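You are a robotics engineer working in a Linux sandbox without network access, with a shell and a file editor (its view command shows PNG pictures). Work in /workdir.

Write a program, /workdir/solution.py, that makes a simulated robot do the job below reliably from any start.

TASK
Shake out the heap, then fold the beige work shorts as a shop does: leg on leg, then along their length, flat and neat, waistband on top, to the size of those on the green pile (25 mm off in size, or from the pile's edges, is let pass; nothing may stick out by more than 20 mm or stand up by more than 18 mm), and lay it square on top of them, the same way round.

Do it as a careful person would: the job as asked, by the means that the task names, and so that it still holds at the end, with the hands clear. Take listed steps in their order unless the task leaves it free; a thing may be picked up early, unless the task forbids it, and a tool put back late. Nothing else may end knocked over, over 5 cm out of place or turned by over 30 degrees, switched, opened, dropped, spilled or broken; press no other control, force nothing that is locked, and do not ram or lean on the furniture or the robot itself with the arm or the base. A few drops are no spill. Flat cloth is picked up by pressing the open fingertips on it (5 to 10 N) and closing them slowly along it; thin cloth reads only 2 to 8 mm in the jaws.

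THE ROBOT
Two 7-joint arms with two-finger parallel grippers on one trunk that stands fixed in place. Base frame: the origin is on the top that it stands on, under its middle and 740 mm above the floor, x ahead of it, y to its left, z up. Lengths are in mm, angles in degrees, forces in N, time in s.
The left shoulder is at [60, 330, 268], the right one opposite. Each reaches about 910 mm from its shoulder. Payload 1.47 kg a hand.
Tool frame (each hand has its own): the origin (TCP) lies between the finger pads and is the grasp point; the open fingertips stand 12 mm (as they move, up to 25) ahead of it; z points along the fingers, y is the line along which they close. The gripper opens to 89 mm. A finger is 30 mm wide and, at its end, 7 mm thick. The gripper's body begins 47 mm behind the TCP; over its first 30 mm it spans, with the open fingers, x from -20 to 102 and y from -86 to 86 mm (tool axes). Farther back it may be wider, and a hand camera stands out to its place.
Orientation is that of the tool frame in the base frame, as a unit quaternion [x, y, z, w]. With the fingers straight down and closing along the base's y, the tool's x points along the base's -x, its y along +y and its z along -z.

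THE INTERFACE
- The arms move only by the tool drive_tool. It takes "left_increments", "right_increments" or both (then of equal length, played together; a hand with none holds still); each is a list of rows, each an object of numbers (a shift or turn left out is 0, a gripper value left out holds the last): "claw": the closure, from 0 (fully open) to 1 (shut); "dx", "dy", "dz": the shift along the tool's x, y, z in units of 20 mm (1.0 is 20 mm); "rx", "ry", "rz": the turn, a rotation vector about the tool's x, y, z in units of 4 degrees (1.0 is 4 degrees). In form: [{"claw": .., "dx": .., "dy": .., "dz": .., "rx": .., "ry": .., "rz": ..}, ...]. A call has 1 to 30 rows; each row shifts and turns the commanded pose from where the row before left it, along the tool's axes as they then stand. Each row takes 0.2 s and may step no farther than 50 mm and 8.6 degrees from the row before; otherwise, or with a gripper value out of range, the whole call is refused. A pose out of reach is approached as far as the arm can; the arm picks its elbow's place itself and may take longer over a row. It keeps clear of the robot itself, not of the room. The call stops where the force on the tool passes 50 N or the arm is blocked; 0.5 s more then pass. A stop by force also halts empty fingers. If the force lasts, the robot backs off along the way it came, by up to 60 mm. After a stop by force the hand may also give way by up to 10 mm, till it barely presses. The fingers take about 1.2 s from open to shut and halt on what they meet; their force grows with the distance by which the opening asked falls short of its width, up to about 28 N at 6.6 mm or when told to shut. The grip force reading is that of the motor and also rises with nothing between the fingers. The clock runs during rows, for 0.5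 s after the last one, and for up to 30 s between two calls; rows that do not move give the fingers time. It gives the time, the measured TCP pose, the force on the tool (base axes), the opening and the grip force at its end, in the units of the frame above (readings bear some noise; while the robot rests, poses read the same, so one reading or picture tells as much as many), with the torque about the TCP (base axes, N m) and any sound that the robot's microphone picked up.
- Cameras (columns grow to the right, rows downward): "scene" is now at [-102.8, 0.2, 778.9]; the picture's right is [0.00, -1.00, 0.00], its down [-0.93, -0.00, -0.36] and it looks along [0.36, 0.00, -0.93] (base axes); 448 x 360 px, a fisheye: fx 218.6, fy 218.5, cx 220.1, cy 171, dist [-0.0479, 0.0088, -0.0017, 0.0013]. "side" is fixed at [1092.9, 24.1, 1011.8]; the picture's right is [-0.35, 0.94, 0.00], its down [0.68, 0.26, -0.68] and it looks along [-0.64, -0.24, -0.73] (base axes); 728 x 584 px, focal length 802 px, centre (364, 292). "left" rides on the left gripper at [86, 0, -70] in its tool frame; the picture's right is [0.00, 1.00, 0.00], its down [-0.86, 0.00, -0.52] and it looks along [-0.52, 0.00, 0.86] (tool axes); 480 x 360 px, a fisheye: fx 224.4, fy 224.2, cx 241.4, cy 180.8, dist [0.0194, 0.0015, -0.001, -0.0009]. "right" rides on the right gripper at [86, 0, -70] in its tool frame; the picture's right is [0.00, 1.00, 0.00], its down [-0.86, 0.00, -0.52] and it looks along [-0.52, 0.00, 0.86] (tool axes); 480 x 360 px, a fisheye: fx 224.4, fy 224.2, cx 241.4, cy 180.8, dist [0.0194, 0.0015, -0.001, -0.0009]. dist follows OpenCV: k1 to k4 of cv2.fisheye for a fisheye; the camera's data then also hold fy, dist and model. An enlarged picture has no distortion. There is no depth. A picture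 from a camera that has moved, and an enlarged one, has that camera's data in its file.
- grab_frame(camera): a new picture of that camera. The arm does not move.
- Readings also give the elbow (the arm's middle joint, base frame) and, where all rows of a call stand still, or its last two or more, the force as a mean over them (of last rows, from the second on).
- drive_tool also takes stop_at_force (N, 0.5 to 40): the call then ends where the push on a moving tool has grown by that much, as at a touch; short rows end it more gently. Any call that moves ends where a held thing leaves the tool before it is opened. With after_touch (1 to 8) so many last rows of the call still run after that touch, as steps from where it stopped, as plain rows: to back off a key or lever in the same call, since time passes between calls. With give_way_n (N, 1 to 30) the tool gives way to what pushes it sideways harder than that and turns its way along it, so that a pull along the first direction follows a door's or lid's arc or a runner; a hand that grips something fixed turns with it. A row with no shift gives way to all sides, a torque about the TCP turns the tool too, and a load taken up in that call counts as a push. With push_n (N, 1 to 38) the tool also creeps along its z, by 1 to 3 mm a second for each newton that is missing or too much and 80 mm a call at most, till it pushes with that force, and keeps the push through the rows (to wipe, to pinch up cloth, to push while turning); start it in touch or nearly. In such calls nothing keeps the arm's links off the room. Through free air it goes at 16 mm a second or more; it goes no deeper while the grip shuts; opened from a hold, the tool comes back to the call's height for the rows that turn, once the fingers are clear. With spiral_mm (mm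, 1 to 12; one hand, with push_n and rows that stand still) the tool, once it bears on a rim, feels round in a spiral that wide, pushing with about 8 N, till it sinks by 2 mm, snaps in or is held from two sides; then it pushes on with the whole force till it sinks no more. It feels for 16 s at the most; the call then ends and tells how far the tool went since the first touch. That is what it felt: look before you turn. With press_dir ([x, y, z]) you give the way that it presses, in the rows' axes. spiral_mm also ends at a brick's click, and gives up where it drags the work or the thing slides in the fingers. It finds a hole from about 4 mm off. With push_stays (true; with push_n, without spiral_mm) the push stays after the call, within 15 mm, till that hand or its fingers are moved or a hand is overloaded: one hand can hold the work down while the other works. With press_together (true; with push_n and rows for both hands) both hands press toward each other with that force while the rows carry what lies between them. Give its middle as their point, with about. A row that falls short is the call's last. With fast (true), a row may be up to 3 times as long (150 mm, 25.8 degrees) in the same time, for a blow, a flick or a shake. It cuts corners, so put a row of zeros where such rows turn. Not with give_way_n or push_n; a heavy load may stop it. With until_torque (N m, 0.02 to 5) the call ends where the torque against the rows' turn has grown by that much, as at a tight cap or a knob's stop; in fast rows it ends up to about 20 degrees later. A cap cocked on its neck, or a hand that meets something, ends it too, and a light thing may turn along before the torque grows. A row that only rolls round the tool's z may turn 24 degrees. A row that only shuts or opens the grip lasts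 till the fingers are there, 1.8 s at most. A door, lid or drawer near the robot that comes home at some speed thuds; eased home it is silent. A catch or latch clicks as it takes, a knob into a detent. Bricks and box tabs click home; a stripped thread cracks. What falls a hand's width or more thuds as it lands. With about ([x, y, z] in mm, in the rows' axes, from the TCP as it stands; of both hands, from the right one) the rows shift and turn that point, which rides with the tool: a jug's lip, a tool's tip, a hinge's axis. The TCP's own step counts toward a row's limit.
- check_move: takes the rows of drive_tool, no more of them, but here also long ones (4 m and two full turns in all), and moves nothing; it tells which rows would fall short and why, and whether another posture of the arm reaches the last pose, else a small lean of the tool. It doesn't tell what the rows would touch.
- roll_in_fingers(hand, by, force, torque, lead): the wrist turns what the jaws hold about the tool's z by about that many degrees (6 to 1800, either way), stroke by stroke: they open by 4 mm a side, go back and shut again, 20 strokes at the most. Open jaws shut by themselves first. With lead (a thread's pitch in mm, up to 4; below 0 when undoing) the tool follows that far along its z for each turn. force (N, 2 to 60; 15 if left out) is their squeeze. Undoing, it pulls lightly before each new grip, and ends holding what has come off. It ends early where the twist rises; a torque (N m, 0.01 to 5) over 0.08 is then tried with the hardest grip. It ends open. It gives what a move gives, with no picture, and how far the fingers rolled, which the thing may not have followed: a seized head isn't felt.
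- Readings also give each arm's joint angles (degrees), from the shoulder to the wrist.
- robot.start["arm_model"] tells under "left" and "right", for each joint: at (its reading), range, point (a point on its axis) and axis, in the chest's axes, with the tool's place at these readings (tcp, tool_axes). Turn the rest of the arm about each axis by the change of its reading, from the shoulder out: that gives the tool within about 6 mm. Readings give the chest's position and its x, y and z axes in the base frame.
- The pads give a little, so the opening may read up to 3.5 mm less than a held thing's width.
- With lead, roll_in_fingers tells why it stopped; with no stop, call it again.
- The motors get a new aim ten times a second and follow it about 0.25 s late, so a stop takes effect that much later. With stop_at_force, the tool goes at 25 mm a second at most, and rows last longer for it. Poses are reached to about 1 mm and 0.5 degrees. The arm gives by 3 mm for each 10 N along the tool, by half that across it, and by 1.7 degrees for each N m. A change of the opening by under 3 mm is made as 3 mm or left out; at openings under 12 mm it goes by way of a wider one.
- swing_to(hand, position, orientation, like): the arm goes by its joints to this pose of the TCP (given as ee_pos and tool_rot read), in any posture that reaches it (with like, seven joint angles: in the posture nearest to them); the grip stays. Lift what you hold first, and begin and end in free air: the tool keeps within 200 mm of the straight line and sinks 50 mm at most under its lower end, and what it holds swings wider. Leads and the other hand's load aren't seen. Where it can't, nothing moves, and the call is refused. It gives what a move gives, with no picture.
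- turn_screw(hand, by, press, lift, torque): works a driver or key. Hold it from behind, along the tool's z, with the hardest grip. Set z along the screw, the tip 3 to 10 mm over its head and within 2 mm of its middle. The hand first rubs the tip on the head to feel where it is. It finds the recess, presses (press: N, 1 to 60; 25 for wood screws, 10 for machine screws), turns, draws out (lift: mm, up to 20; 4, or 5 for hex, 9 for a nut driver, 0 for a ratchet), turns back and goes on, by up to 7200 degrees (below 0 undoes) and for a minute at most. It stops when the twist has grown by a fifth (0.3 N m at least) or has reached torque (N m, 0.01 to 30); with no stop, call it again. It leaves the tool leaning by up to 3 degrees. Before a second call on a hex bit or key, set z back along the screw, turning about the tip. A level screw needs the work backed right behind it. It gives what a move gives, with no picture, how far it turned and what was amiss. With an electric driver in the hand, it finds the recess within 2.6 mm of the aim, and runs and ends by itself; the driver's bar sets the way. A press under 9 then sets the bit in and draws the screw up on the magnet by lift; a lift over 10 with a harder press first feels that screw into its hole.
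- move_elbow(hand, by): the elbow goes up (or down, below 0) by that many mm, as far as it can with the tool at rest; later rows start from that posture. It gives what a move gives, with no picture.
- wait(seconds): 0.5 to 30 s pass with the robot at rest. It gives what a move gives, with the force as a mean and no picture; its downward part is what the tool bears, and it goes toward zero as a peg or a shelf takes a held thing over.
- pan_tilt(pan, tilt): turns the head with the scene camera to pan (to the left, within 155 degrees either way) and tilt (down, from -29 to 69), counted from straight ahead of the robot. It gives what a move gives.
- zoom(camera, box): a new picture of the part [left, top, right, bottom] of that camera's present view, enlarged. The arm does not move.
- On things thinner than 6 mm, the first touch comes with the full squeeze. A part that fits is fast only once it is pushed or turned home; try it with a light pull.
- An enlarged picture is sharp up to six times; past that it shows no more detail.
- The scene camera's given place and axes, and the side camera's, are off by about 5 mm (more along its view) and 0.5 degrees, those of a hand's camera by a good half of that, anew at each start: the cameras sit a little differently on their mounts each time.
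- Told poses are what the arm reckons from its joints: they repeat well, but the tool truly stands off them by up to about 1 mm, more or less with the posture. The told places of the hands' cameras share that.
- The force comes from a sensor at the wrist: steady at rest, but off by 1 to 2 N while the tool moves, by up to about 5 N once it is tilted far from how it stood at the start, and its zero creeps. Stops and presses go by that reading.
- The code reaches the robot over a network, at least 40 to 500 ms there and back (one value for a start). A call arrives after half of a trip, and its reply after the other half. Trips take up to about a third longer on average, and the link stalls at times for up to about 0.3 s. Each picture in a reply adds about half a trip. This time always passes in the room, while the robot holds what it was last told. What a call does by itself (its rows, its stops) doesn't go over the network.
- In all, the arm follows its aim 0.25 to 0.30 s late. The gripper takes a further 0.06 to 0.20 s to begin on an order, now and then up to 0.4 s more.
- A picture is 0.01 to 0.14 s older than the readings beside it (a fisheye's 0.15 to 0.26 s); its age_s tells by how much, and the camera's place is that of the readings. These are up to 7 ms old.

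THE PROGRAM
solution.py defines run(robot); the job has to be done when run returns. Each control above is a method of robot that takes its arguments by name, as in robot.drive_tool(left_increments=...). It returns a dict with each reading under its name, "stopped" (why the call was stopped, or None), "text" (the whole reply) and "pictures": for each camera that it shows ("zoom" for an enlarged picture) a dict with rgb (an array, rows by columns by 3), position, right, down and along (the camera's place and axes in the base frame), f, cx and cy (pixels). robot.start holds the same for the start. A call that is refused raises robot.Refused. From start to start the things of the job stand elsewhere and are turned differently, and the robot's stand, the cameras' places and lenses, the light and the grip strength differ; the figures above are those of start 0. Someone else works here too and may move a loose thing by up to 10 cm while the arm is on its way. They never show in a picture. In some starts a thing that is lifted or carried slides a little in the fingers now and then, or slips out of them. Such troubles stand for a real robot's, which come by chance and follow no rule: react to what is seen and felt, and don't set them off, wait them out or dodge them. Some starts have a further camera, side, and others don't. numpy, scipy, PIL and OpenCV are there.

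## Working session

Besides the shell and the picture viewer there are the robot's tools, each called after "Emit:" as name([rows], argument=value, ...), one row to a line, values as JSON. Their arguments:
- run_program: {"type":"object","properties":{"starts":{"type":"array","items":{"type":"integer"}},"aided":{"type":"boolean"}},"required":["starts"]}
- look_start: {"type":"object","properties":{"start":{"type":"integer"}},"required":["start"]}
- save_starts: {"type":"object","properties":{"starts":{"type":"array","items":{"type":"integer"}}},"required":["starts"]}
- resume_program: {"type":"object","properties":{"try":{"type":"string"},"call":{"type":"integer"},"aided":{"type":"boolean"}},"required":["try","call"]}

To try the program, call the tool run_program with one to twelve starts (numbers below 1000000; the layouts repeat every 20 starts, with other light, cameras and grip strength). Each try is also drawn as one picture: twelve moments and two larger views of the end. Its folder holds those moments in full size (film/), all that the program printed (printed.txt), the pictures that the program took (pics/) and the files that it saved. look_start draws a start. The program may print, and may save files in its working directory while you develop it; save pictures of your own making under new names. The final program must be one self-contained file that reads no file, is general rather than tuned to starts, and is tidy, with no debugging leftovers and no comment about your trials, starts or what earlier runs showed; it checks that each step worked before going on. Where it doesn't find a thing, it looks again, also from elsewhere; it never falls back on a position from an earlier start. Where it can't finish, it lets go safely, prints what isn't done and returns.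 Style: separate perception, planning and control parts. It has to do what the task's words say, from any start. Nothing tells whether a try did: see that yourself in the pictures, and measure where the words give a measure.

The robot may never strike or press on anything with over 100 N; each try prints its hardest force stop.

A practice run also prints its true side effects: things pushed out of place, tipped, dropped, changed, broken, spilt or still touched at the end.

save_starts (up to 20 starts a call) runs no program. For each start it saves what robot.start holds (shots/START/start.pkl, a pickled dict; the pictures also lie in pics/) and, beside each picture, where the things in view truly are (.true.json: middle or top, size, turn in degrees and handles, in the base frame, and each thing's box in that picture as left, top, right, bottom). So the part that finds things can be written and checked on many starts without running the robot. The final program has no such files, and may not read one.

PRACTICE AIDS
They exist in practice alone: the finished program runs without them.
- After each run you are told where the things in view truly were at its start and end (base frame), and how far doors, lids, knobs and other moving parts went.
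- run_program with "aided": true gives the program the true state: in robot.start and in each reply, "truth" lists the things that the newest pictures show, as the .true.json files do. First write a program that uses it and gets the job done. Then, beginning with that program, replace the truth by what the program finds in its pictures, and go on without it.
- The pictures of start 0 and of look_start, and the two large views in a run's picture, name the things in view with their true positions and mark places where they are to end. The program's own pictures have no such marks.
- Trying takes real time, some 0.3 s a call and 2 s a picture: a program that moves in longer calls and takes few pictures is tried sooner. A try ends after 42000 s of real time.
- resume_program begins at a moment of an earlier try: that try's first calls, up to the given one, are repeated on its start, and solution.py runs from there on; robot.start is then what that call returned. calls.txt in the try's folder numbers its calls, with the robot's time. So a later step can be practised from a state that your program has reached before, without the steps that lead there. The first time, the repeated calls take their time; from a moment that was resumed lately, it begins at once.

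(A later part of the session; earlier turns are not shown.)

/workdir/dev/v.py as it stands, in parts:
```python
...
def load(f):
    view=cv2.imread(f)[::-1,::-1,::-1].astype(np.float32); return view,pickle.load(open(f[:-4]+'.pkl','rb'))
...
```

```bash
cd /workdir; cat dev/z_debug.py dev/x_exp.py dev/x_f1.py dev/mk.sh dev/mock.py dev/v.py
```

```text
import time, pickle
T0=time.time(); LOG=open('log.txt','w'); np.set_printoptions(precision=1,suppress=True,linewidth=200)
def log(*a): print(*a,file=LOG,flush=True)
_call=Arms.call
def call(self,name,**k):
    st=_call(self,name,**k)
    log('t=%.1f r=%.0f %s'%(self.state['clock'],time.time()-T0,name[:5]),*['%s%s F%s w%.1f g%.0f m%.0f'%(h[0].upper(),np.round(self.pose(h)).astype(int).tolist(),self.read(h,'contact_force'),self.read(h,'width'),self.read(h,'grasp_force'),self.chains[h].room(self.read(h,'joint angles'))) for h in HANDS],(st or '')[:100],'|',*[self.read(h,'joint angles').round().astype(int).tolist() for h in HANDS],'gap %.0f'%gap(*[self.chains[h].body(self.read(h,'joint angles')) for h in HANDS]))
    return st
Arms.call=call
def truth(rep,name='beige'):
    t=[t for t in rep.get('truth',[]) or [] if name in t['name']]
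    return t[0] if t else None
def brief(rep):
    t=truth(rep)
    if t: log('   own',np.array(t['own_corners']).astype(int).tolist(),'neck',t['neck'],'open',t['lies_open'],'top',t['top_z'])
    return t
NS=[0]
def keep(view,info=None):
    NS[0]+=1; cv2.imwrite('view%02d.png'%NS[0],np.clip(view,0,255).astype(np.uint8)[::-1,::-1,::-1]); pickle.dump(info,open('view%02d.pkl'%NS[0],'wb'))

def snap(job,tag):
    sc=job.survey(); t=brief(job.seen); keep(sc.view,dict(t=t,V=tag,edge=job.edge,green=truth(job.seen,'green'),corners=[dict(c.__dict__) for c in sc.corners]))
    own=np.array(t['own_corners'])
    for c in sc.corners: d=np.linalg.norm(own[:,:2]-c.tip,axis=1); c.d=d[2:].min(); c.lab='hhAB'[d.argmin()] if d.min()<26 else '-'
    log('VIEW',NS[0],tag,['%s%s w%.0f a%.0f'%(c.lab,c.tip.round(),c.waist,c.angle) for c in sc.corners if c.waist>6 or c.lab in 'AB']); return sc
def finish(job,robot):
    a=job.arms; p=job.pile; job.park('right')
    a.begin('left',[pose(p.points.mean(0)-[110,0],480,0,(15,0))]); a.jaws({'left':80}); rep=robot.grab_frame(camera='left'); w=rep['pictures']['left']
    keep(plan_view([w]+[robot.zoom(camera='left',box=b)['pictures']['zoom'] for b in tiles(w,p.points)],45),dict(t=brief(rep),V='end')); log(truth(rep))
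def run(robot):
    job=Job(robot); a=job.arms; robot.pan_tilt(pan=0,tilt=40)
    V=int(truth(robot.start)['centre'][0])%12; log('V',V)
    sc=snap(job,'heap'); job.find_pile(GRID[largest(sc.colours['green'])].mean(0)); p=job.pile
    keep(p.view,dict(t=None,green=truth(job.seen,'green'))); log('pile',p.frame.origin,p.frame.angle,p.length,p.width,truth(job.seen,'green'))
    twists=[[180,0,150,30,210,-30],[0,180,-30,210,30,150]][V%2]*2; flat=None; bad=[]; n=0
    for k in range(7):
        try:
            if k: sc=snap(job,'k%d'%k)
            cs=[c for c in sc.corners if c.tip[1]>-410 and all(np.linalg.norm(c.tip-b)>20 for b in bad)]
            cs.sort(key=lambda c:c.d+(50 if k==0 and c.lab!='B' else 0))
            if a.holding:
                h=list(a.holding)[0]; far=[c for c in cs if c.d<24]
                if far:
                    bad.append(far[0].tip); r,g=job.best_grip([other(h)],far[0]); log('second',r,g.xy,g.yaw); job.take([g]); job.spread(); bad=[]; continue
                n+=1; job.trail(job.grips[h],twists[n]); continue
            pairs=[(c,d) for c in cs for d in cs if max(c.d,d.d)<28 and c.tip[1]>d.tip[1] and 200<np.linalg.norm(c.tip-d.tip)<400]
            if pairs:
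                l,r=pairs[0]; fr,miss=mirror_frame(sc,l.tip,r.tip); w=np.linalg.norm(l.tip-r.tip); log('pair',l.tip,r.tip,w,fr.origin,fr.angle,miss)
                if w>335 and miss<25 and abs(fr.angle)<15 and fr.origin[0]<290: flat=(fr,r); break
                bad.append(l.tip); job.take([Grip('right',r),Grip('left',l)]); job.spread(); bad=[]; continue
            bad.append(cs[0].tip); r,g=job.best_grip(HANDS,cs[0]); log('first',g.hand,r,g.xy,g.yaw,bearing(g.spot.inward),bearing(g.spot.band)); job.park(other(g.hand)); job.take([g]); job.trail(g,twists[n]); bad=[]
        except Setback as e:
            log('SETBACK',e); job.let_go()
    if flat:
        try:
            log('F1',V//2%2); job.fold_legs(sc,*flat,sweep=10*(V//2%2)); sc=snap(job,'F1')
            log('F2',V%2); job.fold_onto_pile(sc,sweep=10*(V%2))
        except Setback as e:
            log('SETBACK',e); job.let_go()
        finish(job,robot)

def snap(job,tag):
    job.park('left'); sc,wide=job.look('right',LOOKOUT,Scene); job.edge=job.edge or sc.edge; t=brief(job.seen); keep(sc.view,dict(t=t,V=tag,edge=job.edge)); log('VIEW',NS[0],tag,t); return sc
def finish(job,robot):
    a=job.arms; p=job.pile; job.park('left'); job.park('right')
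    a.begin('left',[pose(p.points.mean(0)-[110,0],480,0,(15,0))]); a.jaws({'left':80}); rep=robot.grab_frame(camera='left'); w=rep['pictures']['left']
    keep(plan_view([w]+[robot.zoom(camera='left',box=b)['pictures']['zoom'] for b in tiles(w,p.points)],45),dict(t=brief(rep),V='end')); log(truth(rep))
def setup(robot):
    if 'arm_model' not in robot.start:
        S=pickle.load(open('/workdir/shots/3/start.pkl','rb')); robot.start['arm_model']=S['arm_model']; log('borrowed model')
    return Job(robot)
def run(robot):
    job=setup(robot); a=job.arms
    sc=snap(job,'flat'); job.find_pile(GRID[largest(sc.colours['green'])].mean(0)); p=job.pile; job.park('left')
    cs=sorted([c for c in sc.corners if c.tip[0]<300],key=lambda c:c.tip[1]); r,l=cs[0],cs[-1]; fr,miss=mirror_frame(sc,l.tip,r.tip); log('pair',l.tip,r.tip,fr.origin,fr.angle,miss)
    try:
        log('F1'); job.fold_legs(sc,fr,r); sc=snap(job,'F1')
        log('F2'); job.fold_onto_pile(sc,sweep=0 if p.frame.angle>4 else 10)
    except Setback as e:
        log('SETBACK',e); a.release(); return
    finish(job,robot)
#!/bin/bash
cd /workdir/dev; cat a_head.py b_see.py c_arms.py d_job.py z_debug.py ${1:-x_exp.py} > ../solution.py; python3 -m pyflakes ../solution.py 2>/dev/null | head; python3 -c "import ast;ast.parse(open('../solution.py').read())"
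import sys,pickle,copy,types
src=''.join(open('/workdir/dev/'+f).read() for f in ('a_head.py','b_see.py','c_arms.py','d_job.py')); exec(src)
np.set_printoptions(precision=0,suppress=True,linewidth=220)
S=pickle.load(open('/workdir/shots/3/start.pkl','rb'))
log=lambda *a:(print("   ",*a) if a[0] in ("make_room","refused","pair_room") else None); brief=lambda *a:None
class Mock:
    class Refused(Exception): pass
    def __init__(s):
        s.ch={h:Chain(h,S) for h in HANDS}; s.q={h:s.ch[h].best_posture([PARK[h]])[0] for h in HANDS}; s.start=dict(S); s.start.update(s.rep()); s.reset()
    def reset(s): s.worst={h:(999,None) for h in HANDS}; s.miss=(0,None); s.gap=(999,None)
    def rep(s,st=None):
        r=dict(stopped=st,clock=0)
        for h in HANDS:
            t,R,_,_=s.ch[h].forward(s.q[h]); r.update({h+'_ee_pos':t,h+'_tool_rot':Rot.from_matrix(R).as_quat(),h+'_joint angles':s.q[h],h+'_width':3,h+'_grasp_force':28,h+'_contact_force':[0,0,0]})
        return r
    def note(s):
        b={h:s.ch[h].body(s.q[h]) for h in HANDS}; T=[s.ch[h].forward(s.q[h])[0].round().tolist() for h in HANDS]
        g=min(cdist(b['left'][0],b['right'][0]).min()-100,cdist(b['left'][1],b['right'][0]).min()-55,cdist(b['left'][0],b['right'][1]).min()-55,cdist(b['left'][1],b['right'][1]).min()-15)
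        if g<s.gap[0]: s.gap=(round(g),T)
        for h,t in zip(HANDS,T):
            r=s.ch[h].room(s.q[h])
            if r<s.worst[h][0]: s.worst[h]=(round(r),t,s.q[h].round().astype(int).tolist())
    def swing_to(s,hand,position,orientation,like): s.q[hand]=np.array(like); s.note(); return s.rep()
    def wait(s,**k): return s.rep()
    def zoom(s,**k): return s.rep()
    def grab_frame(s,**k): return s.rep()
    def drive_tool(s,**k):
        cur={h:list(s.ch[h].forward(s.q[h])[:2]) for h in HANDS}; hs=[h for h in HANDS if h+'_increments' in k]
        for i in range(len(k[hs[0]+'_increments'])):
            for h in hs:
                r=k[h+'_increments'][i]; d=np.array([r.get(n,0) for n in ('dx','dy','dz')])*20; w=np.array([r.get(n,0) for n in ('rx','ry','rz')])*4
                f=3 if k.get('fast') else 1; assert np.linalg.norm(d)<=50*f and np.linalg.norm(w)<=8.6*f,(d,w)
                cur[h][0]=cur[h][0]+cur[h][1]@d; cur[h][1]=cur[h][1]@Rot.from_rotvec(w,degrees=True).as_matrix()
                s.q[h],m=s.ch[h].solve(s.q[h],pose_of(cur[h][0],Rot.from_matrix(cur[h][1]).as_quat(),0),5)
                if m>s.miss[0]: s.miss=(round(m),h,cur[h][0].round().tolist())
            s.note()
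            if 'stop_at_force' in k and len(hs)==1 and cur['left'][0][1]-cur['right'][0][1]>345 and cur['left'][0][2]>300: return s.rep('as was asked')
        return s.rep()
    def report(s,tag): print(tag,'L',s.worst['left'] if s.worst['left'][0]<25 else s.worst['left'][0],'R',s.worst['right'] if s.worst['right'][0]<25 else s.worst['right'][0],'gap',s.gap if s.gap[0]<30 else s.gap[0],'miss',s.miss if s.miss[0]>1 else 0); s.reset()
def fake_scene(poly,E):
    m=np.zeros(GRID.shape[:2],np.uint8); cv2.fillPoly(m,[(np.array(poly)-ORIGIN)[:,::-1].astype(np.int32)],1); m=(m>0)&(GRID[...,0]<E+10)
    return types.SimpleNamespace(cloth=m,rim=outline(m),edge=E)
def spot(tip,inw,band=1):
    s=Spot(np.array(tip,float),heading(inw)); s.band=band*left_of(s.inward); return s
def make(E,pc,ang=0):
    r=Mock(); j=Job(r); j.edge=E; j.confirm=lambda g:None
    j.pile=types.SimpleNamespace(frame=Frame(Frame(np.array(pc,float),ang).place(-135,-160),ang),length=272,width=290); return r,j
def attempt(r,tag,f):
    try: f()
    except Setback as e: tag+=' SETBACK %s'%e
    r.report(tag)
LAY=[(576,(366,461),0,(232,-192)),(677,(486,466),8,(375,-240)),(670,(474,388),-5,(355,-325)),(580,(372,500),5,(235,-300))]
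import sys,pickle,glob; sys.path.insert(0,'/workdir/dev')
src=''.join(open('/workdir/dev/'+f).read() for f in ('a_head.py','b_see.py','c_arms.py','d_job.py')); exec(src)
def load(f):
    view=cv2.imread(f)[::-1,::-1,::-1].astype(np.float32); return view,pickle.load(open(f[:-4]+'.pkl','rb'))
def px(xy): return (int(round(1259-(xy[1]+500))),int(round(759-(xy[0]-40))))
def sheet(ims,cols,out='/workdir/tmp/m.png'):
    H=max(i.shape[0] for i in ims);W=max(i.shape[1] for i in ims); M=np.zeros(((len(ims)+cols-1)//cols*H,cols*W,3),np.uint8)
    for k,i in enumerate(ims): M[k//cols*H:k//cols*H+i.shape[0],k%cols*W:k%cols*W+i.shape[1]]=i
    cv2.imwrite(out,M)
def scene_of(view):
    global plan_view
    plan_view=lambda *a: view
    return Scene([])
def show(f,box=(120,720,-480,330),scale=.55,extra=None):
    view,info=load(f); im=np.ascontiguousarray(view[::-1,::-1,::-1]).astype(np.uint8); lab=f.split('/')[-2][4:].replace('start','s')+' '+f[-6:-4]
    try:
        sc=scene_of(view)
        for p in sc.rim[::3]: im[px(p)[::-1]]=(0,0,255)
        if extra: lab+=extra(sc,im,info)
        else:
            for c in sc.corners: cv2.line(im,px(c.tip),px(c.tip-20*c.inward),(255,255,255),2)
        cv2.line(im,px((sc.edge,700)),px((sc.edge,-480)),(255,255,0),1)
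    except Setback as e: lab+=str(e)
    if info and info.get('t'):
        for j,p in enumerate(info['t']['own_corners']): cv2.circle(im,px(p),7,(0,255,0) if j>1 else (255,0,255),2)
        lab+=' %s o%.2f'%(info.get('V',''),info['t']['lies_open'])
    a,b=px((box[1],box[3])),px((box[0],box[2])); im=cv2.resize(im[a[1]:b[1],a[0]:b[0]],None,fx=scale,fy=scale,interpolation=cv2.INTER_AREA)
    cv2.putText(im,lab,(4,14),0,.45,(0,255,255),1); return im
if __name__=='__main__':
    cols=int(sys.argv[1]); sheet([show(f,scale=float(sys.argv[2])) for f in sys.argv[3:]],cols)
```

```bash
cd /workdir; ls runs/019_start4 runs/020_start10 runs/020_start10/film; python3 dev/v.py 2 0.9 runs/019_start4/view01.png runs/019_start4/view02.png runs/020_start10/view01.png runs/020_start10/view02.png; cat runs/020_start10/calls.txt | tail -60
```

```text
runs/019_start4:
calls.txt
film
film.png
log.txt
pics
printed.txt
solution.py
view01.pkl
view01.png
view02.pkl
view02.png

runs/020_start10:
calls.txt
film
film.png
log.txt
pics
printed.txt
solution.py
view01.pkl
view01.png
view02.pkl
view02.png
view03.pkl
view03.png

runs/020_start10/film:
00_0s.png
01_16s.png
02_33s.png
03_55s.png
04_74s.png
05_96s.png
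06_116s.png
07_145s.png
08_171s.png
09_204s.png
10_241s.png
11_279s.png
94 166.3 s swing_to
95 167.5 s drive_tool
96 167.9 s grab_frame
97 168.9 s zoom
98 169.5 s zoom
99 170.1 s zoom
100 170.8 s zoom
101 173.8 s swing_to
102 175.8 s drive_tool
103 176.2 s grab_frame
104 177.1 s zoom
105 179.2 s swing_to
106 181.7 s swing_to
107 184.0 s swing_to
108 185.4 s drive_tool
109 185.8 s grab_frame
110 186.4 s zoom
111 187.4 s grab_frame
112 188.0 s zoom
113 190.9 s drive_tool
114 192.4 s drive_tool
115 195.4 s drive_tool
116 197.4 s drive_tool
117 204.0 s drive_tool
118 205.8 s drive_tool
119 207.3 s drive_tool
120 210.8 s swing_to
121 212.3 s drive_tool
122 215.1 s swing_to
123 217.1 s drive_tool
124 217.5 s grab_frame
125 218.4 s zoom
126 219.0 s zoom
127 223.4 s swing_to
128 225.4 s swing_to
129 227.4 s drive_tool
130 227.8 s grab_frame
131 228.4 s zoom
132 229.4 s grab_frame
133 230.0 s zoom
134 232.1 s drive_tool
135 233.5 s drive_tool
136 241.1 s drive_tool
137 242.3 s drive_tool
138 244.0 s drive_tool
139 246.2 s drive_tool
140 249.8 s drive_tool
141 250.2 s zoom
142 254.6 s drive_tool
143 256.5 s wait
144 257.0 s zoom
145 262.3 s drive_tool
146 264.7 s drive_tool
147 267.4 s drive_tool
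148 270.0 s swing_to
149 273.4 s swing_to
150 274.8 s swing_to
151 277.6 s drive_tool
152 278.0 s grab_frame
153 278.6 s zoom
```

View /workdir/tmp/m.png

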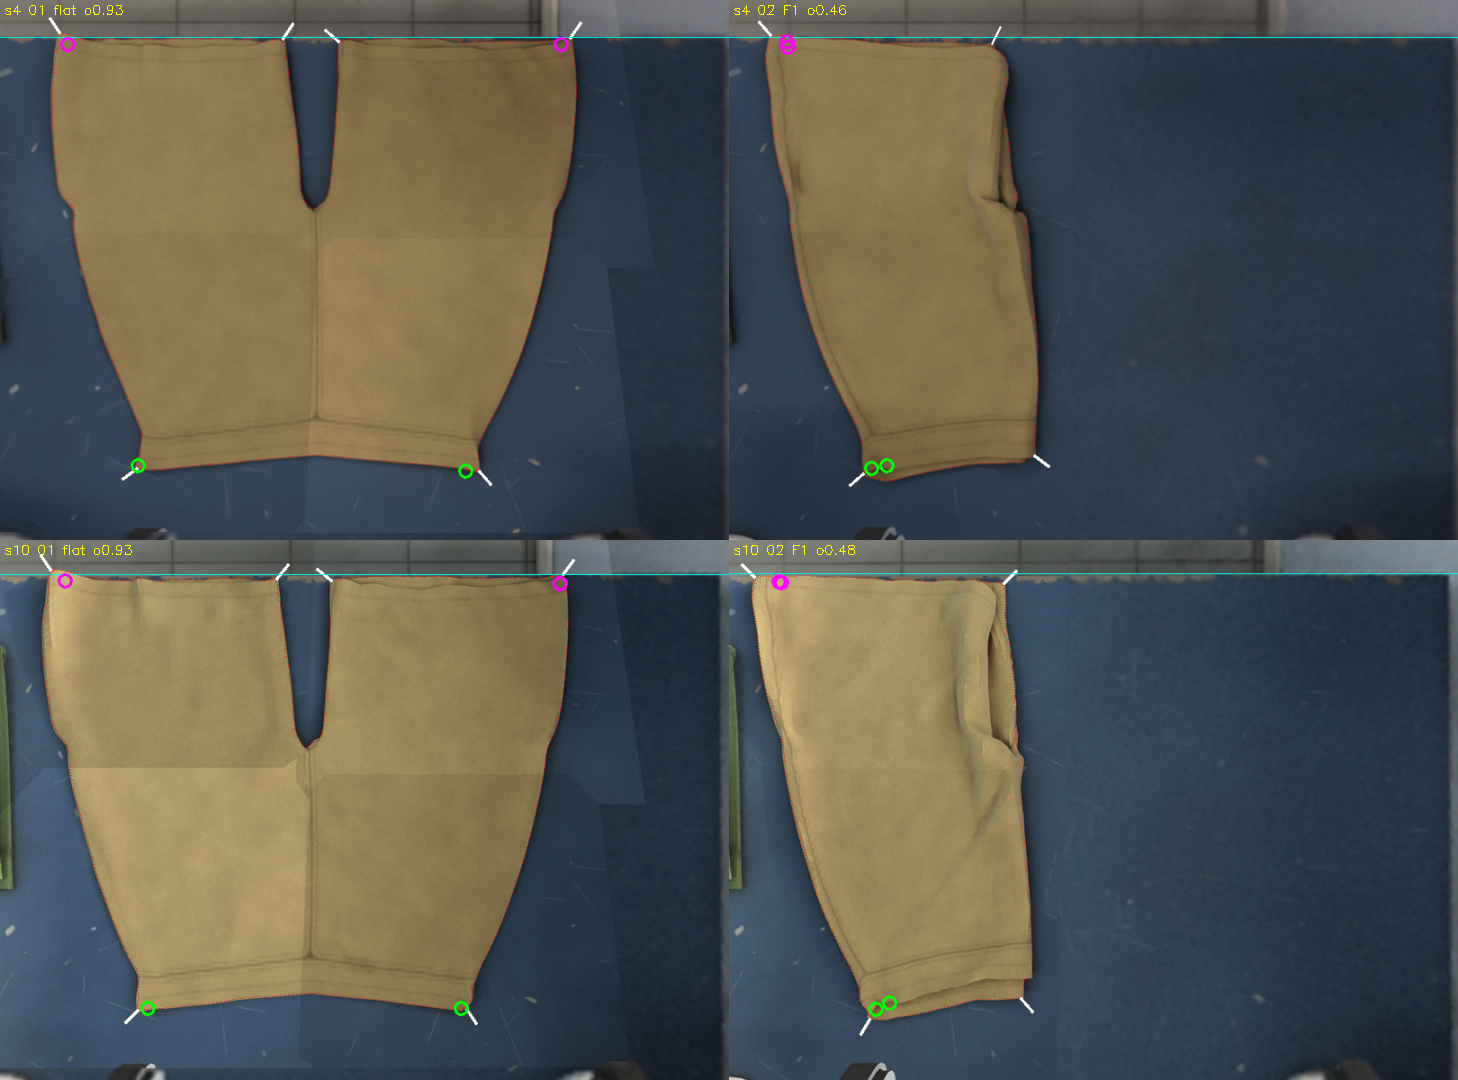

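View /workdir/start0/pics/000_side.png

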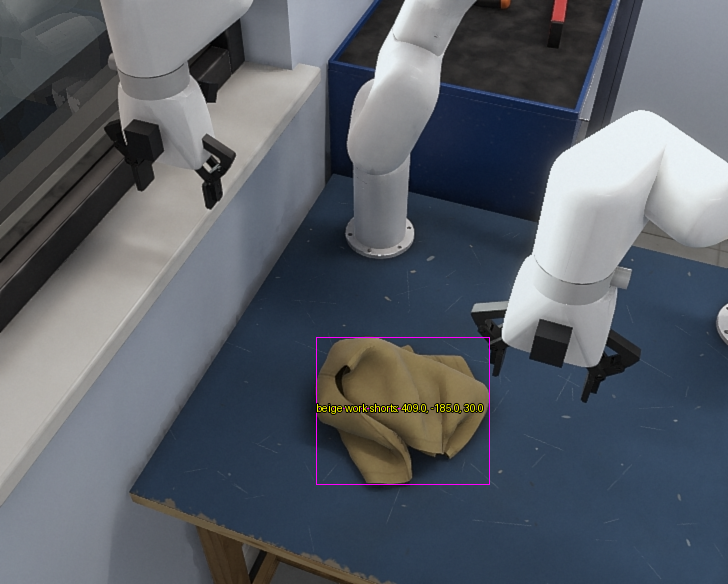

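```bash
cd /workdir; ls runs/017_start4 runs/017_start10; python3 - <<'E'
import cv2,numpy as np,pickle
ims=[]
for f in ['runs/017_start4/view02.png','runs/017_start10/view02.png','runs/020_start10/view03.png']:
    im=cv2.imread(f); ims.append(im[40:620,80:680]); print(pickle.load(open(f[:-4]+'.pkl','rb')))
cv2.imwrite('tmp/m.png',np.hstack(ims))
E
cat runs/020_start10/log.txt | cut -c1-260 | tail -42
```

```text
runs/017_start10:
calls.txt
film
film.png
log.txt
pics
printed.txt
solution.py
view01.pkl
view01.png
view02.pkl
view02.png
view03.pkl
view03.png
view04.pkl
view04.png
view05.pkl
view05.png

runs/017_start4:
calls.txt
film
film.png
log.txt
pics
printed.txt
solution.py
view01.pkl
view01.png
view02.pkl
view02.png
view03.pkl
view03.png
view04.pkl
view04.png
{'t': None, 'green': None}
{'t': None, 'green': None}
{'t': {'name': 'beige work shorts', 'centre': [477.0, 397.0, 45.0], 'corners': [[549.0, 236.0, 10.0], [596.0, 583.0, 39.0], [319.0, 478.0, 45.0], [369.0, 284.0, 30.0]], 'top_z': 87.0, 'own_corners': [[425.0, 573.0, 54.0], [374.0, 336.0, 33.0], [304.0, 384.0, 24.0], [330.0, 468.0, 35.0]], 'lies_open': 0.34, 'neck': [369.0, 296.0, 46.0]}, 'V': 'end'}
confirm left [ 199.2 -187.6] [-1.7 -4.2]
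t=190.9 r=750 drive L[207, -185, 91, -56, 0, 0] F[0.2 0.1 0.2] w32.0 g0 m68 R[618, -289, 90, 0, 0, 0] F[-0.2  0.  -0.2] w32.0 g0 m48  | [54, 24, 22, 111, -12, 47, 26] [4, 26, 0, 106, 0, 48, 4] gap 97
t=192.4 r=752 drive L[206, -186, 40, -56, 0, 0] F[ 0.3 -0.1 -0.2] w32.0 g0 m66 R[619, -289, 40, 0, 0, 0] F[-0.3 -0.3 -0.2] w32.0 g0 m49  | [58, 29, 17, 113, -13, 40, 27] [4, 32, 0, 106, 0, 42, 4] gap 120
t=195.4 r=769 drive L[208, -186, 28, -56, 0, 0] F[1.  3.  7.3] w2.7 g26 m65 R[621, -289, 27, 0, 0, 0] F[-1.8 -0.6  7.3] w2.3 g26 m49  | [58, 30, 17, 113, -14, 38, 28] [4, 33, 0, 106, 0, 40, 4] gap 125
t=197.4 r=787 drive L[207, -186, 32, -56, 0, 0] F[1.2 0.9 0.3] w2.7 g26 m65 R[620, -289, 30, 0, 0, 0] F[-0.3 -0.4 -0.3] w2.3 g26 m49  | [58, 30, 17, 113, -14, 39, 28] [4, 33, 0, 106, 0, 41, 4] gap 123
t=204.0 r=833 drive L[208, 151, 36, 56, -6, 8] F[2.4 1.  1.2] w2.3 g26 m83 R[619, 262, 38, 0, 25, 26] F[-2.  -2.1  1.2] w2.3 g26 m56  | [38, -14, 14, 168, 6, 37, 102] [45, 66, 3, 62, -7, 16, 51] gap 119
t=205.8 r=847 drive L[207, 151, 37, 56, -6, 8] F[-0.1  0.4  0. ] w29.6 g0 m82 R[620, 262, 37, 0, 25, 26] F[0.9 0.2 1.5] w30.0 g0 m57  | [38, -15, 14, 168, 6, 37, 102] [44, 66, 3, 61, -7, 16, 51] gap 120
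t=207.3 r=857 drive L[208, 152, 100, 56, -6, 8] F[0.3 0.4 0.1] w29.6 g0 m108 R[620, 261, 100, 0, 25, 26] F[ 0.6 -0.6  0.2] w30.4 g0 m81  | [39, -29, 13, 164, 7, 54, 100] [44, 59, 4, 64, -7, 21, 50] gap 116
t=210.8 r=860 swing L[329, 471, 400, 0, 0, 0] F[ 0.4 -0.1  0. ] w29.6 g0 m232 R[620, 261, 100, 0, 25, 26] F[ 0.5 -0.6  0.1] w30.4 g0 m81  | [7, -35, -22, 117, -12, 96, -12] [44, 59, 4, 64, -7, 21, 50] gap 313
t=212.3 r=861 drive L[330, 470, 400, 0, 0, 0] F[ 0.1  0.2 -0.4] w29.6 g0 m232 R[620, 261, 218, 0, 26, 27] F[ 0.5 -0.5  0. ] w30.4 g0 m105  | [7, -35, -22, 117, -12, 96, -12] [44, 49, 5, 62, -6, 31, 49] gap 241
t=215.1 r=863 swing L[330, 470, 400, 0, 0, 0] F[0.1 0.3 0.1] w29.6 g0 m232 R[335, -100, 500, 0, 15, 0] F[-0.2 -0.6  0.2] w30.4 g0 m70  | [7, -35, -22, 117, -12, 96, -12] [-1, -30, 29, 99, 8, 94, 28] gap 391
t=217.1 r=864 drive L[330, 470, 400, 0, 0, 0] F[0.3 0.2 0. ] w29.6 g0 m232 R[336, -100, 500, 0, 15, 0] F[-0.1 -0.6 -0.2] w80.3 g0 m71  | [7, -35, -22, 117, -12, 96, -12] [-1, -30, 29, 98, 8, 95, 28] gap 390
   own [[674, 275, 13], [673, 272, 2], [199, 167, 5], [206, 152, 12]] neck [234.0, -10.0, 14.0] open 0.48 top 39.0
VIEW 2 F1 {'name': 'beige work shorts', 'centre': [436.0, 123.0, 7.0], 'corners': [[669.0, 19.0, 4.0], [671.0, 290.0, 13.0], [199.0, 167.0, 5.0], [213.0, 0.0, 16.0]], 'top_z': 39.0, 'own_corners': [[674.0, 275.0, 13.0], [673.0, 272.0, 2.0], [199.0, 167.0, 5.0]
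F2
half [204.8 -10.9] 4.0 [array([454. , 265.7]), array([472.3,   3.9])]
pair_room [70.  39.5 18.9] {'left': array([ 14.3, -26.6,  -0. , 150.5,  -0. ,  56.1,  24.2]), 'right': array([121.3,   7.5, -78.1, 123.2,   9. ,  55.6,  33.4])}
t=223.4 r=870 swing L[330, 470, 400, 0, 0, 0] F[0.2 0.1 0.2] w29.6 g0 m232 R[387, -4, 180, 5, 0, 0] F[-0.2 -0.1 -0.2] w80.3 g0 m105  | [7, -35, -22, 117, -12, 96, -12] [118, 6, -74, 123, 7, 56, 35] gap 348
t=225.4 r=871 swing L[369, 250, 180, 10, 0, 0] F[ 0.1  0.2 -0.3] w29.6 g0 m213 R[387, -4, 180, 5, 0, 0] F[ 0.  -0.3 -0.1] w80.3 g0 m105  | [14, -27, 0, 151, 0, 56, 24] [117, 6, -74, 123, 7, 56, 35] gap 67
t=227.4 r=872 drive L[369, 251, 180, 10, 0, 0] F[ 0.2  0.1 -0.1] w69.4 g0 m213 R[387, -4, 180, 5, 0, 0] F[-0.2 -0.3 -0.1] w70.6 g0 m105  | [14, -27, 0, 151, 0, 56, 24] [117, 6, -74, 123, 7, 56, 35] gap 67
confirm right [472.3   3.9] [ 0.1 -2.9]
confirm left [454.  265.7] [  3.1 -11.3]
t=232.1 r=878 drive L[459, 244, 90, 10, 0, 0] F[0.7 0.1 0.4] w31.6 g0 m166 R[472, 12, 90, 5, 0, 0] F[ 0.1 -0.2 -0.2] w32.4 g0 m105  | [13, 2, -1, 140, 0, 38, 22] [86, 34, -52, 110, 33, 52, 12] gap 46
t=233.5 r=882 drive L[459, 243, 40, 10, 0, 0] F[0.6 0.2 0. ] w31.6 g0 m118 R[471, 11, 40, 5, 0, 0] F[ 0.1 -0.2  0.1] w32.4 g0 m105  | [13, 9, -1, 142, 0, 29, 22] [83, 39, -48, 111, 39, 47, 9] gap 47
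t=241.1 r=956 drive L[463, 234, 29, 10, 0, 0] F[0.  1.4 7.2] w2.7 g9 m110 R[473, 23, 29, 4, 0, 0] F[ 0.1 -0.1  7. ] w7.0 g14 m103  | [14, 12, 0, 141, 0, 27, 23] [82, 41, -46, 109, 40, 47, 10] gap 26
t=242.3 r=968 drive L[460, 234, 33, 10, 0, 0] F[ 0.4  0.4 -0.1] w2.3 g8 m115 R[471, 22, 33, 4, 0, 0] F[ 0.3 -0.1 -0.2] w5.9 g11 m103  | [14, 11, 0, 141, 0, 28, 23] [83, 40, -46, 110, 40, 47, 10] gap 27
t=244.0 r=985 drive L[460, 234, 33, 10, 0, 0] F[0.4 0.4 0. ] w5.1 g0 m115 R[471, 22, 33, 4, 0, 0] F[-0.1 -0.5  0.3] w9.0 g1 m103  | [14, 11, 0, 141, 0, 28, 23] [83, 40, -46, 110, 40, 47, 10] gap 27
t=246.2 r=1004 drive L[460, 234, 33, 10, 0, 0] F[0.7 0.5 0. ] w2.3 g26 m115 R[471, 22, 33, 4, 0, 0] F[ 0.1 -0.3  0. ] w5.5 g20 m103  | [14, 11, 0, 141, 0, 28, 23] [83, 40, -46, 110, 40, 47, 10] gap 27
t=249.8 r=1037 drive L[434, 246, 371, 10, 1, -25] F[ 0.7  0.1 -0.8] w2.3 g26 m207 R[452, 18, 370, 5, -1, 25] F[ 0.5 -0.1 -1.6] w5.5 g20 m50  | [9, -21, -9, 118, 22, 83, 7] [97, -6, -61, 103, 17, 66, 26] gap 108
   own [[456, 258, 156], [531, 25, 35], [407, 86, 57], [385, 161, 121]] neck [376.0, -10.0, 134.0] open 0.18 top 369.0
t=254.6 r=1079 drive L[290, 557, 369, 2, 1, -25] F[ 0.4  0.2 -0.5] w2.3 g26 m248 R[297, 329, 370, 2, -1, 25] F[ 0.2  0.5 -1.4] w5.5 g20 m70  | [-1, -21, -44, 108, 5, 104, -40] [92, 35, -44, 61, 39, 72, 52] gap 106
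t=256.5 r=1095 wait L[290, 557, 369, 2, 1, -25] F[ 0.6  0.4 -0.7] w2.3 g26 m248 R[297, 329, 370, 2, -1, 25] F[ 0.4  0.  -1.7] w5.5 g19 m70  | [-1, -21, -44, 108, 5, 104, -40] [92, 35, -44, 61, 39, 72, 52] gap 107
   own [[307, 565, 155], [370, 334, 35], [251, 403, 59], [247, 471, 118]] neck [227.0, 301.0, 133.0] open 0.17 top 370.0
t=262.3 r=1153 drive L[584, 566, 71, 2, 1, -25] F[0.2 0.4 0.5] w2.3 g26 m241 R[590, 336, 72, 1, 25, 57] F[ 0.2 -0.4  1.2] w5.5 g19 m49  | [-7, 46, -35, 85, 46, 78, -54] [56, 72, -7, 48, 104, 15, -39] gap 166
t=264.7 r=1177 drive L[584, 565, 71, 2, 1, -25] F[ 0.8  0.4 -0.2] w30.4 g0 m241 R[590, 336, 71, 2, 25, 57] F[ 1.2 -0.1  1.8] w29.2 g0 m50  | [-7, 46, -35, 85, 46, 78, -54] [56, 72, -7, 49, 104, 15, -39] gap 165
t=267.4 r=1195 drive L[584, 565, 219, 1, 0, -25] F[ 0.5  0.7 -0.2] w30.4 g0 m245 R[589, 336, 220, 1, 25, 57] F[ 1.6 -0.3  0.5] w29.6 g0 m64  | [-8, 37, -38, 74, 40, 94, -46] [60, 56, -14, 59, 85, 18, -16] gap 153
t=270.0 r=1197 swing L[330, 470, 399, 0, 0, 0] F[ 0.7  0.4 -0.2] w30.4 g0 m147 R[589, 336, 220, 2, 25, 57] F[ 1.7 -0.7  0.3] w29.6 g0 m64  | [-28, -32, 0, 118, 0, 94, -27] [60, 56, -14, 59, 85, 18, -16] gap 199
t=273.4 r=1199 swing L[330, 470, 399, 0, 0, 0] F[0.5 0.6 0.1] w30.4 g0 m148 R[250, -336, 850, 0, 70, 0] F[ 1.4 -1.3  0.5] w29.6 g0 m48  | [-28, -31, 0, 118, 0, 94, -27] [-9, -41, -2, 68, 9, 84, -5] gap 434
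t=274.8 r=1200 swing L[370, 454, 479, 0, 15, 0] F[0.5 0.6 0. ] w30.4 g0 m149 R[250, -335, 850, 0, 70, 0] F[ 1.2 -1.1  0.4] w29.6 g0 m48  | [-26, -32, 0, 109, 6, 90, -25] [-9, -41, -2, 68, 9, 84, -5] gap 434
t=277.6 r=1202 drive L[370, 454, 480, 0, 15, 0] F[ 0.5  0.4 -0.1] w80.3 g0 m149 R[250, -335, 850, 0, 70, 0] F[ 1.1 -1.1  0.3] w29.6 g0 m48  | [-26, -32, -1, 109, 6, 90, -25] [-9, -41, -2, 68, 9, 84, -5] gap 433
   own [[425, 573, 54], [374, 336, 33], [304, 384, 24], [330, 468, 35]] neck [369.0, 296.0, 46.0] open 0.34 top 87.0
{'name': 'beige work shorts', 'centre': [477.0, 397.0, 45.0], 'corners': [[549.0, 236.0, 10.0], [596.0, 583.0, 39.0], [319.0, 478.0, 45.0], [369.0, 284.0, 30.0]], 'top_z': 87.0, 'own_corners': [[425.0, 573.0, 54.0], [374.0, 336.0, 33.0], [304.0, 384.0, 24.0], 
```

View /workdir/tmp/m.png

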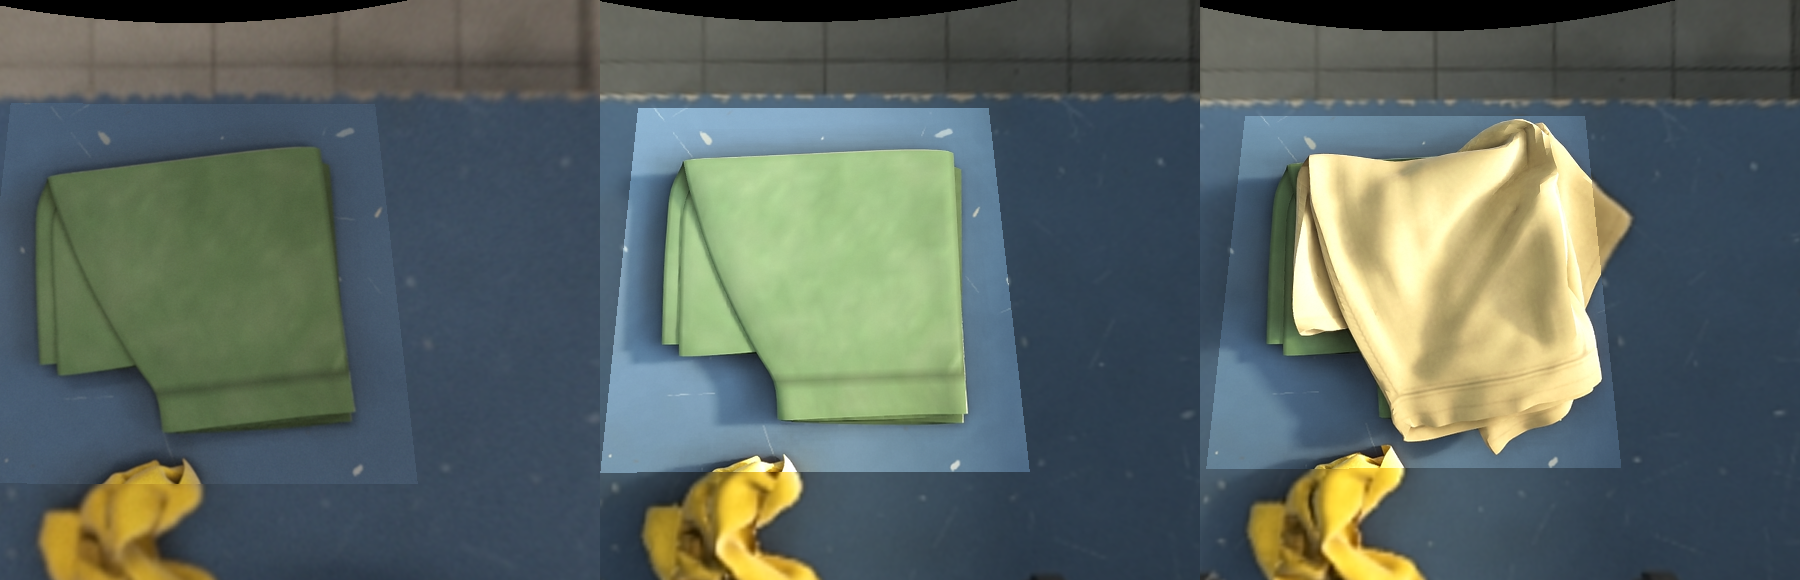

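View /workdir/runs/020_start10/film.png

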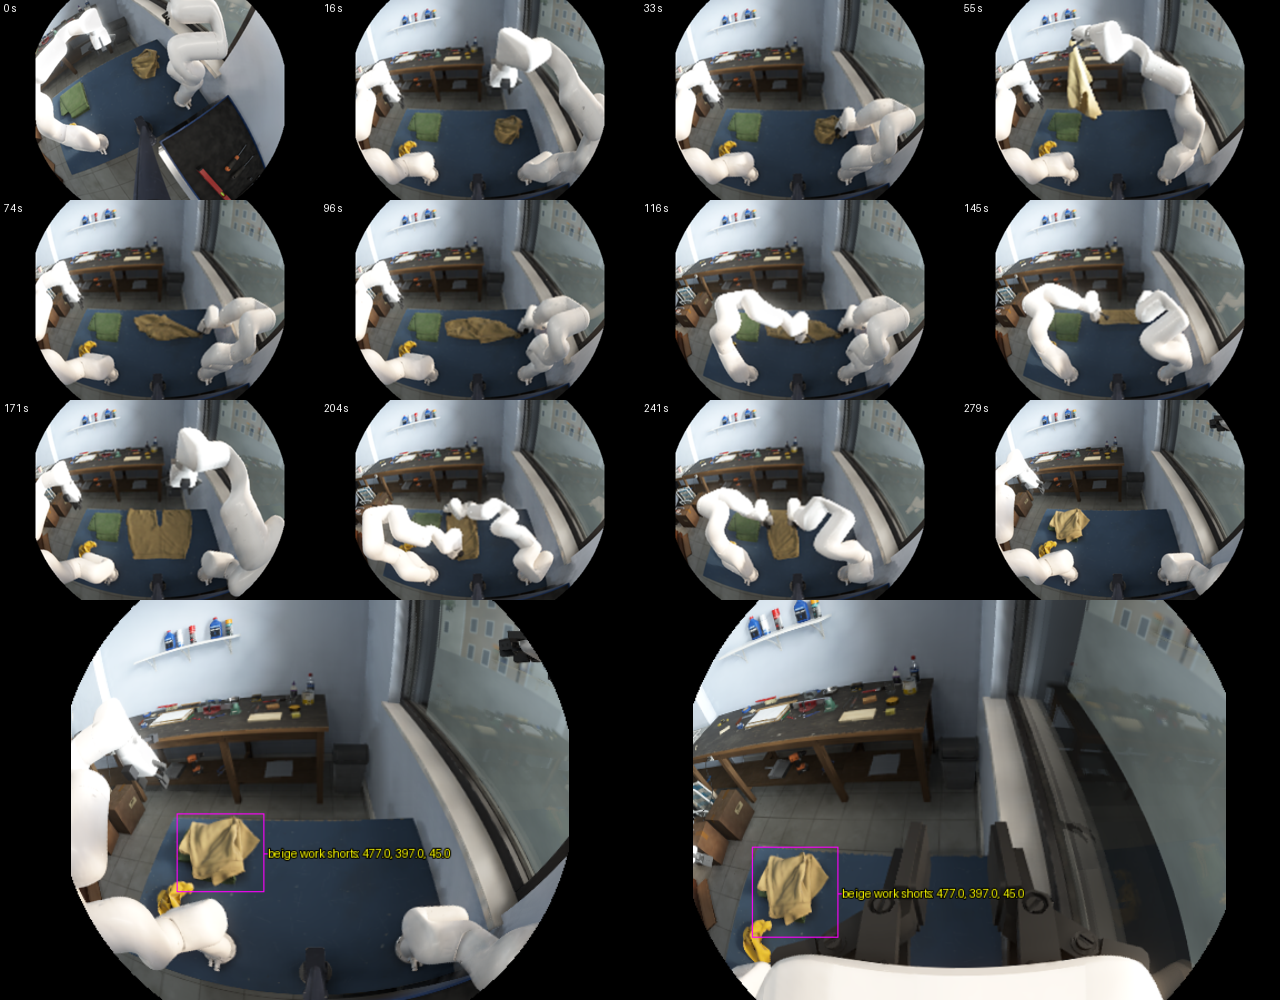

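```bash
cd /workdir; ls shots | head -30; python3 - <<'E'
import json,glob,numpy as np
for s in range(20):
    T={}
    for f in sorted(glob.glob('shots/%d/pics/*.true.json'%s)):
        d=json.load(open(f)); d=d if isinstance(d,list) else d.get('things',d)
        for t in d: T.setdefault(t['name'],t)
    g=[t for n,t in T.items() if 'green' in n]
    if s==0: print(T)
    if not g: print(s,'none'); continue
    g=g[-1]; c=np.array((g.get('centre') or g.get('top') or g.get('middle'))[:2]); a=np.radians([v for k,v in g.items() if 'yaw' in k or 'turn' in k][0]%180-90)
    u=np.array([np.cos(a),np.sin(a)]); v=np.array([-u[1],u[0]])
    fr=c+125*u-138*v; nr=c-125*u-138*v
    print(s,c,round(np.degrees(a)),'far-right',fr.round(),round(np.linalg.norm(fr-[60,-330])),'near-right',round(np.linalg.norm(nr-[60,-330])))
E
```

```text
0
1
10
11
12
13
14
15
16
17
18
19
2
3
4
5
6
7
8
9
{'beige work shorts': {'name': 'beige work shorts', 'centre': [409.0, -185.0, 30.0], 'corners': [[552.0, -167.0, 10.0], [423.0, -53.0, 10.0], [291.0, -114.0, 10.0], [368.0, -306.0, 1.0]], 'top_z': 111.0, 'own_corners': [[458.0, -198.0, 1.0], [464.0, -87.0, 1.0], [350.0, -54.0, 4.0], [312.0, -192.0, 3.0]], 'lies_open': 0.19, 'neck': [394.0, -102.0, 1.0], 'box': [37, -23, 204, 141]}}
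0 none
1 none
2 none
3 none
4 none
5 none
6 none
7 none
8 none
9 none
10 none
11 none
12 none
13 none
14 none
15 none
16 none
17 none
18 none
19 none
```

```bash
cd /workdir; grep -h "^pile" runs/017_*/log.txt runs/016_*/log.txt | cut -c1-200 | head -24; python3 - <<'E'
import json,glob,numpy as np
names=set()
for f in glob.glob('shots/*/pics/*.true.json'):
    d=json.load(open(f)); d=d if isinstance(d,list) else d.get('things',d)
    for t in d: names.add(t['name'])
print(names)
E
cat runs/020_start10/printed.txt | tail -20; ls runs | head -40 | tr '\n' ' '
```

```text
pile [313.  339.8] 1.5 271.0734024180352 299.38194870827584 None
pile [226.3 308.5] -7.0 273.8513548213292 302.5265894348666 None
pile [336.4 314.3] 1.0 272.55821724601856 300.82704487801067 None
pile [279.6 266.6] -1.0 274.25549798181515 303.26839761537417 None
pile [262.7 289.7] -1.0 273.13317912404557 302.4572042471513 None
pile [255.8 324.3] 9.0 275.18197435565565 303.2515765970156 None
pile [270.4 260.2] 5.5 274.6693855052151 304.0575169568397 None
pile [258.9 270.2] 3.0 273.48257472153864 302.74831748956734 None
pile [339.1 324.9] 6.0 277.41905665825277 306.14439610311223 None
pile [344.4 312.3] -1.0 272.4745269278035 301.73649728008803 None
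pile [336.3 228.5] 1.0 274.1183523265169 303.6549049966929 None
pile [361.6 257.3] 2.0 271.74456048098875 301.0321622557334 None
pile [313.  339.8] 1.5 271.1403380508925 299.436029249117 None
pile [226.3 308.6] -7.0 273.813184895987 302.46916386716214 None
pile [336.4 314.3] 1.0 272.59670658506286 300.8958103083177 None
pile [280.4 265.4] -0.5 275.0121480236162 303.6441017057535 None
pile [262.6 289.7] -1.0 273.19621792961823 302.4216793363743 None
pile [255.5 324. ] 9.0 275.43771713494937 303.3732795383116 None
pile [271.  260.1] 5.5 274.3404867140729 303.96713050355737 None
pile [259.  269.9] 3.0 273.4311367037667 302.75136437444127 None
pile [339.3 325.2] 6.0 276.9310595280916 305.8078049209775 None
pile [345.2 310.6] -0.5 272.65417394422127 302.43474775886426 None
pile [336.3 229.1] 1.0 274.0008809726414 303.0895085196065 None
pile [361.6 257.5] 2.0 272.20465025073554 300.8304097054156 None
{'beige work shorts'}
002_start1 003_start0 004_start0 005_start0 006_start0 007_start0 008_start0 008_start1 008_start4 008_start5 009_start0 009_start1 009_start2 009_start3 009_start4 009_start5 009_start6 009_start7 010_start0 010_start10 010_start13 010_start14 010_start16 010_start3 010_start6 010_start8 011_start3 012_start10 013_start3 014_start0 014_start1 014_start11 014_start12 014_start15 014_start17 014_start19 014_start2 014_start4 014_start5 014_start7 
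```

```bash
cd /workdir; cat tmp/k2.py; grep -n "" runs/019_start4/calls.txt | sed -n '30,60p' | awk '{printf "%s | ",$0}'; head -12 runs/020_start10/log.txt | cut -c1-250
```

```text
exec(open('/workdir/dev/mock.py').read())
for E,pc,ang,B in LAY:
    print('==',E,pc)
    r,j=make(E,pc,ang); s=spot(B,15); sc,g=j.best_grip(HANDS,s); print(g.hand,g.yaw,sc)
    attempt(r,'take',lambda:j.take([g]))
    for tw in (180,90,0): attempt(r,'trail%d'%tw,lambda:j.trail(g,tw))
    p=j.arms.pose(g.hand); s2=spot(p[:2]+([30,-340] if g.hand=='left' else [130,310]),20 if g.hand=='left' else 200,1); sc,g2=j.best_grip([other(g.hand)],s2)
    attempt(r,'take2',lambda:j.take([g2])); attempt(r,'spread',j.spread)
    c=min(-15,j.pile.frame.origin[1]-305); x=max(E-475,60+np.sqrt(210**2-(158+c)**2))-10; print(x,c); half=[(0,183),(130,240),(440,285),(466,20),(277,0)]
    sc=fake_scene([(x+a,c+b) for a,b in half]+[(x+a,c-b) for a,b in half[::-1]],E); fr,miss=mirror_frame(sc,np.array([x,c+183]),np.array([x,c-183]))
    attempt(r,'F1',lambda:j.fold_legs(sc,fr,spot((x,c-183),33)))
    sc=fake_scene([(x+a,c+b) for a,b in half]+[(x,c)],E)
    attempt(r,'F2',lambda:j.fold_onto_pile(sc))
30:30 46.4 s swing_to | 31:31 50.6 s drive_tool | 32:32 52.5 s drive_tool | 33:33 55.1 s drive_tool | 34:34 56.7 s wait | 35:35 57.1 s grab_frame | 36:36 63.0 s drive_tool | 37:37 66.7 s swing_to | 38:38 68.8 s drive_tool | 39:39 69.2 s grab_frame | 40:40 70.3 s zoom | 41:41 70.9 s zoom | 42:42 72.2 s zoom | 43:43 73.0 s zoom | 44:44 73.8 s zoom | 45:45 78.0 s swing_to | 46:46 79.8 s drive_tool | 47:47 80.2 s grab_frame | 48:48 80.9 s zoom | 49:49 83.2 s drive_tool | 50:50 84.7 s drive_tool | 51:51 87.6 s drive_tool | 52:52 88.8 s drive_tool | 53:53 91.4 s swing_to | 54:54 93.3 s drive_tool | 55:55 96.7 s drive_tool |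 56:56 101.9 s drive_tool | 57:57 103.4 s drive_tool | 58:58 105.7 s drive_tool | 59:59 107.3 s swing_to | 60:60 110.1 s swing_to | t=166.3 r=728 swing L[331, 469, 400, 0, 0, 0] F[0.2 0.4 0.1] w30.0 g0 m232 R[335, -100, 500, 0, 15, 0] F[-0.3 -0.3 -0.3] w80.0 g0 m105  | [7, -35, -22, 117, -12, 96, -13] [-19, -37, 37, 98, 17, 97, 19] gap 391
t=167.5 r=729 drive L[331, 469, 400, 0, 0, 0] F[0.2 0.4 0. ] w30.0 g0 m232 R[335, -100, 500, 0, 15, 0] F[-0.2 -0.3 -0.3] w80.0 g0 m105  | [7, -35, -22, 117, -12, 96, -13] [-19, -37, 37, 98, 18, 97, 19] gap 391
   own [[672, -292, 17], [675, 258, 15], [200, 166, 11], [200, -182, 2]] neck [236.0, -18.0, 2.0] open 0.93 top 28.0
VIEW 1 flat {'name': 'beige work shorts', 'centre': [439.0, -15.0, 4.0], 'corners': [[672.0, -292.0, 17.0], [676.0, 257.0, 2.0], [200.0, 167.0, 19.0], [198.0, -192.0, 2.0]], 'top_z': 28.0, 'own_corners': [[672.0, -292.0, 17.0], [675.0, 258.0, 15.0], 
t=173.8 r=736 swing L[373, 474, 480, 0, 15, 0] F[0.  0.2 0. ] w30.0 g0 m219 R[335, -100, 500, 0, 15, 0] F[-0.3 -0.3 -0.4] w80.0 g0 m105  | [3, -33, -19, 107, -6, 90, -16] [-19, -37, 37, 98, 18, 97, 19] gap 388
t=175.8 r=737 drive L[374, 474, 480, 0, 15, 0] F[ 0.1  0.4 -0.2] w80.0 g0 m219 R[335, -100, 500, 0, 15, 0] F[-0.2 -0.3 -0.3] w80.0 g0 m105  | [3, -33, -19, 107, -6, 90, -16] [-19, -37, 37, 98, 18, 97, 19] gap 388
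t=179.2 r=740 swing L[329, 470, 399, 0, 0, 0] F[0.2 0.  0.1] w80.0 g0 m233 R[335, -100, 500, 0, 15, 0] F[-0.1 -0.3 -0.3] w80.0 g0 m105  | [7, -35, -22, 117, -12, 96, -12] [-19, -37, 37, 98, 18, 97, 19] gap 391
pair [198.5 177.4] [ 199.2 -187.6] [198.9 -11.1] 0.11616386175251137 5.23698
F1
pair_room [38.5 39.6 66.1] {'left': array([ 55.2,   0.5,  23.3, 124.7,  -0.2,  54.9,  22.7]), 'right': array([  3.5,   3.9,   0.1, 120.6,  -0. ,  55.5,   3.6])}
t=181.7 r=742 swing L[330, 469, 400, 0, 0, 0] F[0.  0.1 0.2] w80.0 g0 m233 R[533, -300, 180, 0, 0, 0] F[ 0.1  0.  -0.2] w80.0 g0 m38  | [7, -35, -22, 117, -12, 96, -12] [-2, 4, 6, 121, 0, 55, 4] gap 552
t=184.0 r=744 swing L[150, -117, 179, -56, 0, 0] F[0.3 0.4 0. ] w80.0 g0 m38 R[533, -300, 180, 0, 0, 0] F[ 0.  -0.2 -0.3] w80.0 g0 m38  | [53, 1, 25, 125, 0, 55, 23] [-2, 4, 6, 121, 0, 56, 4] gap 111
```

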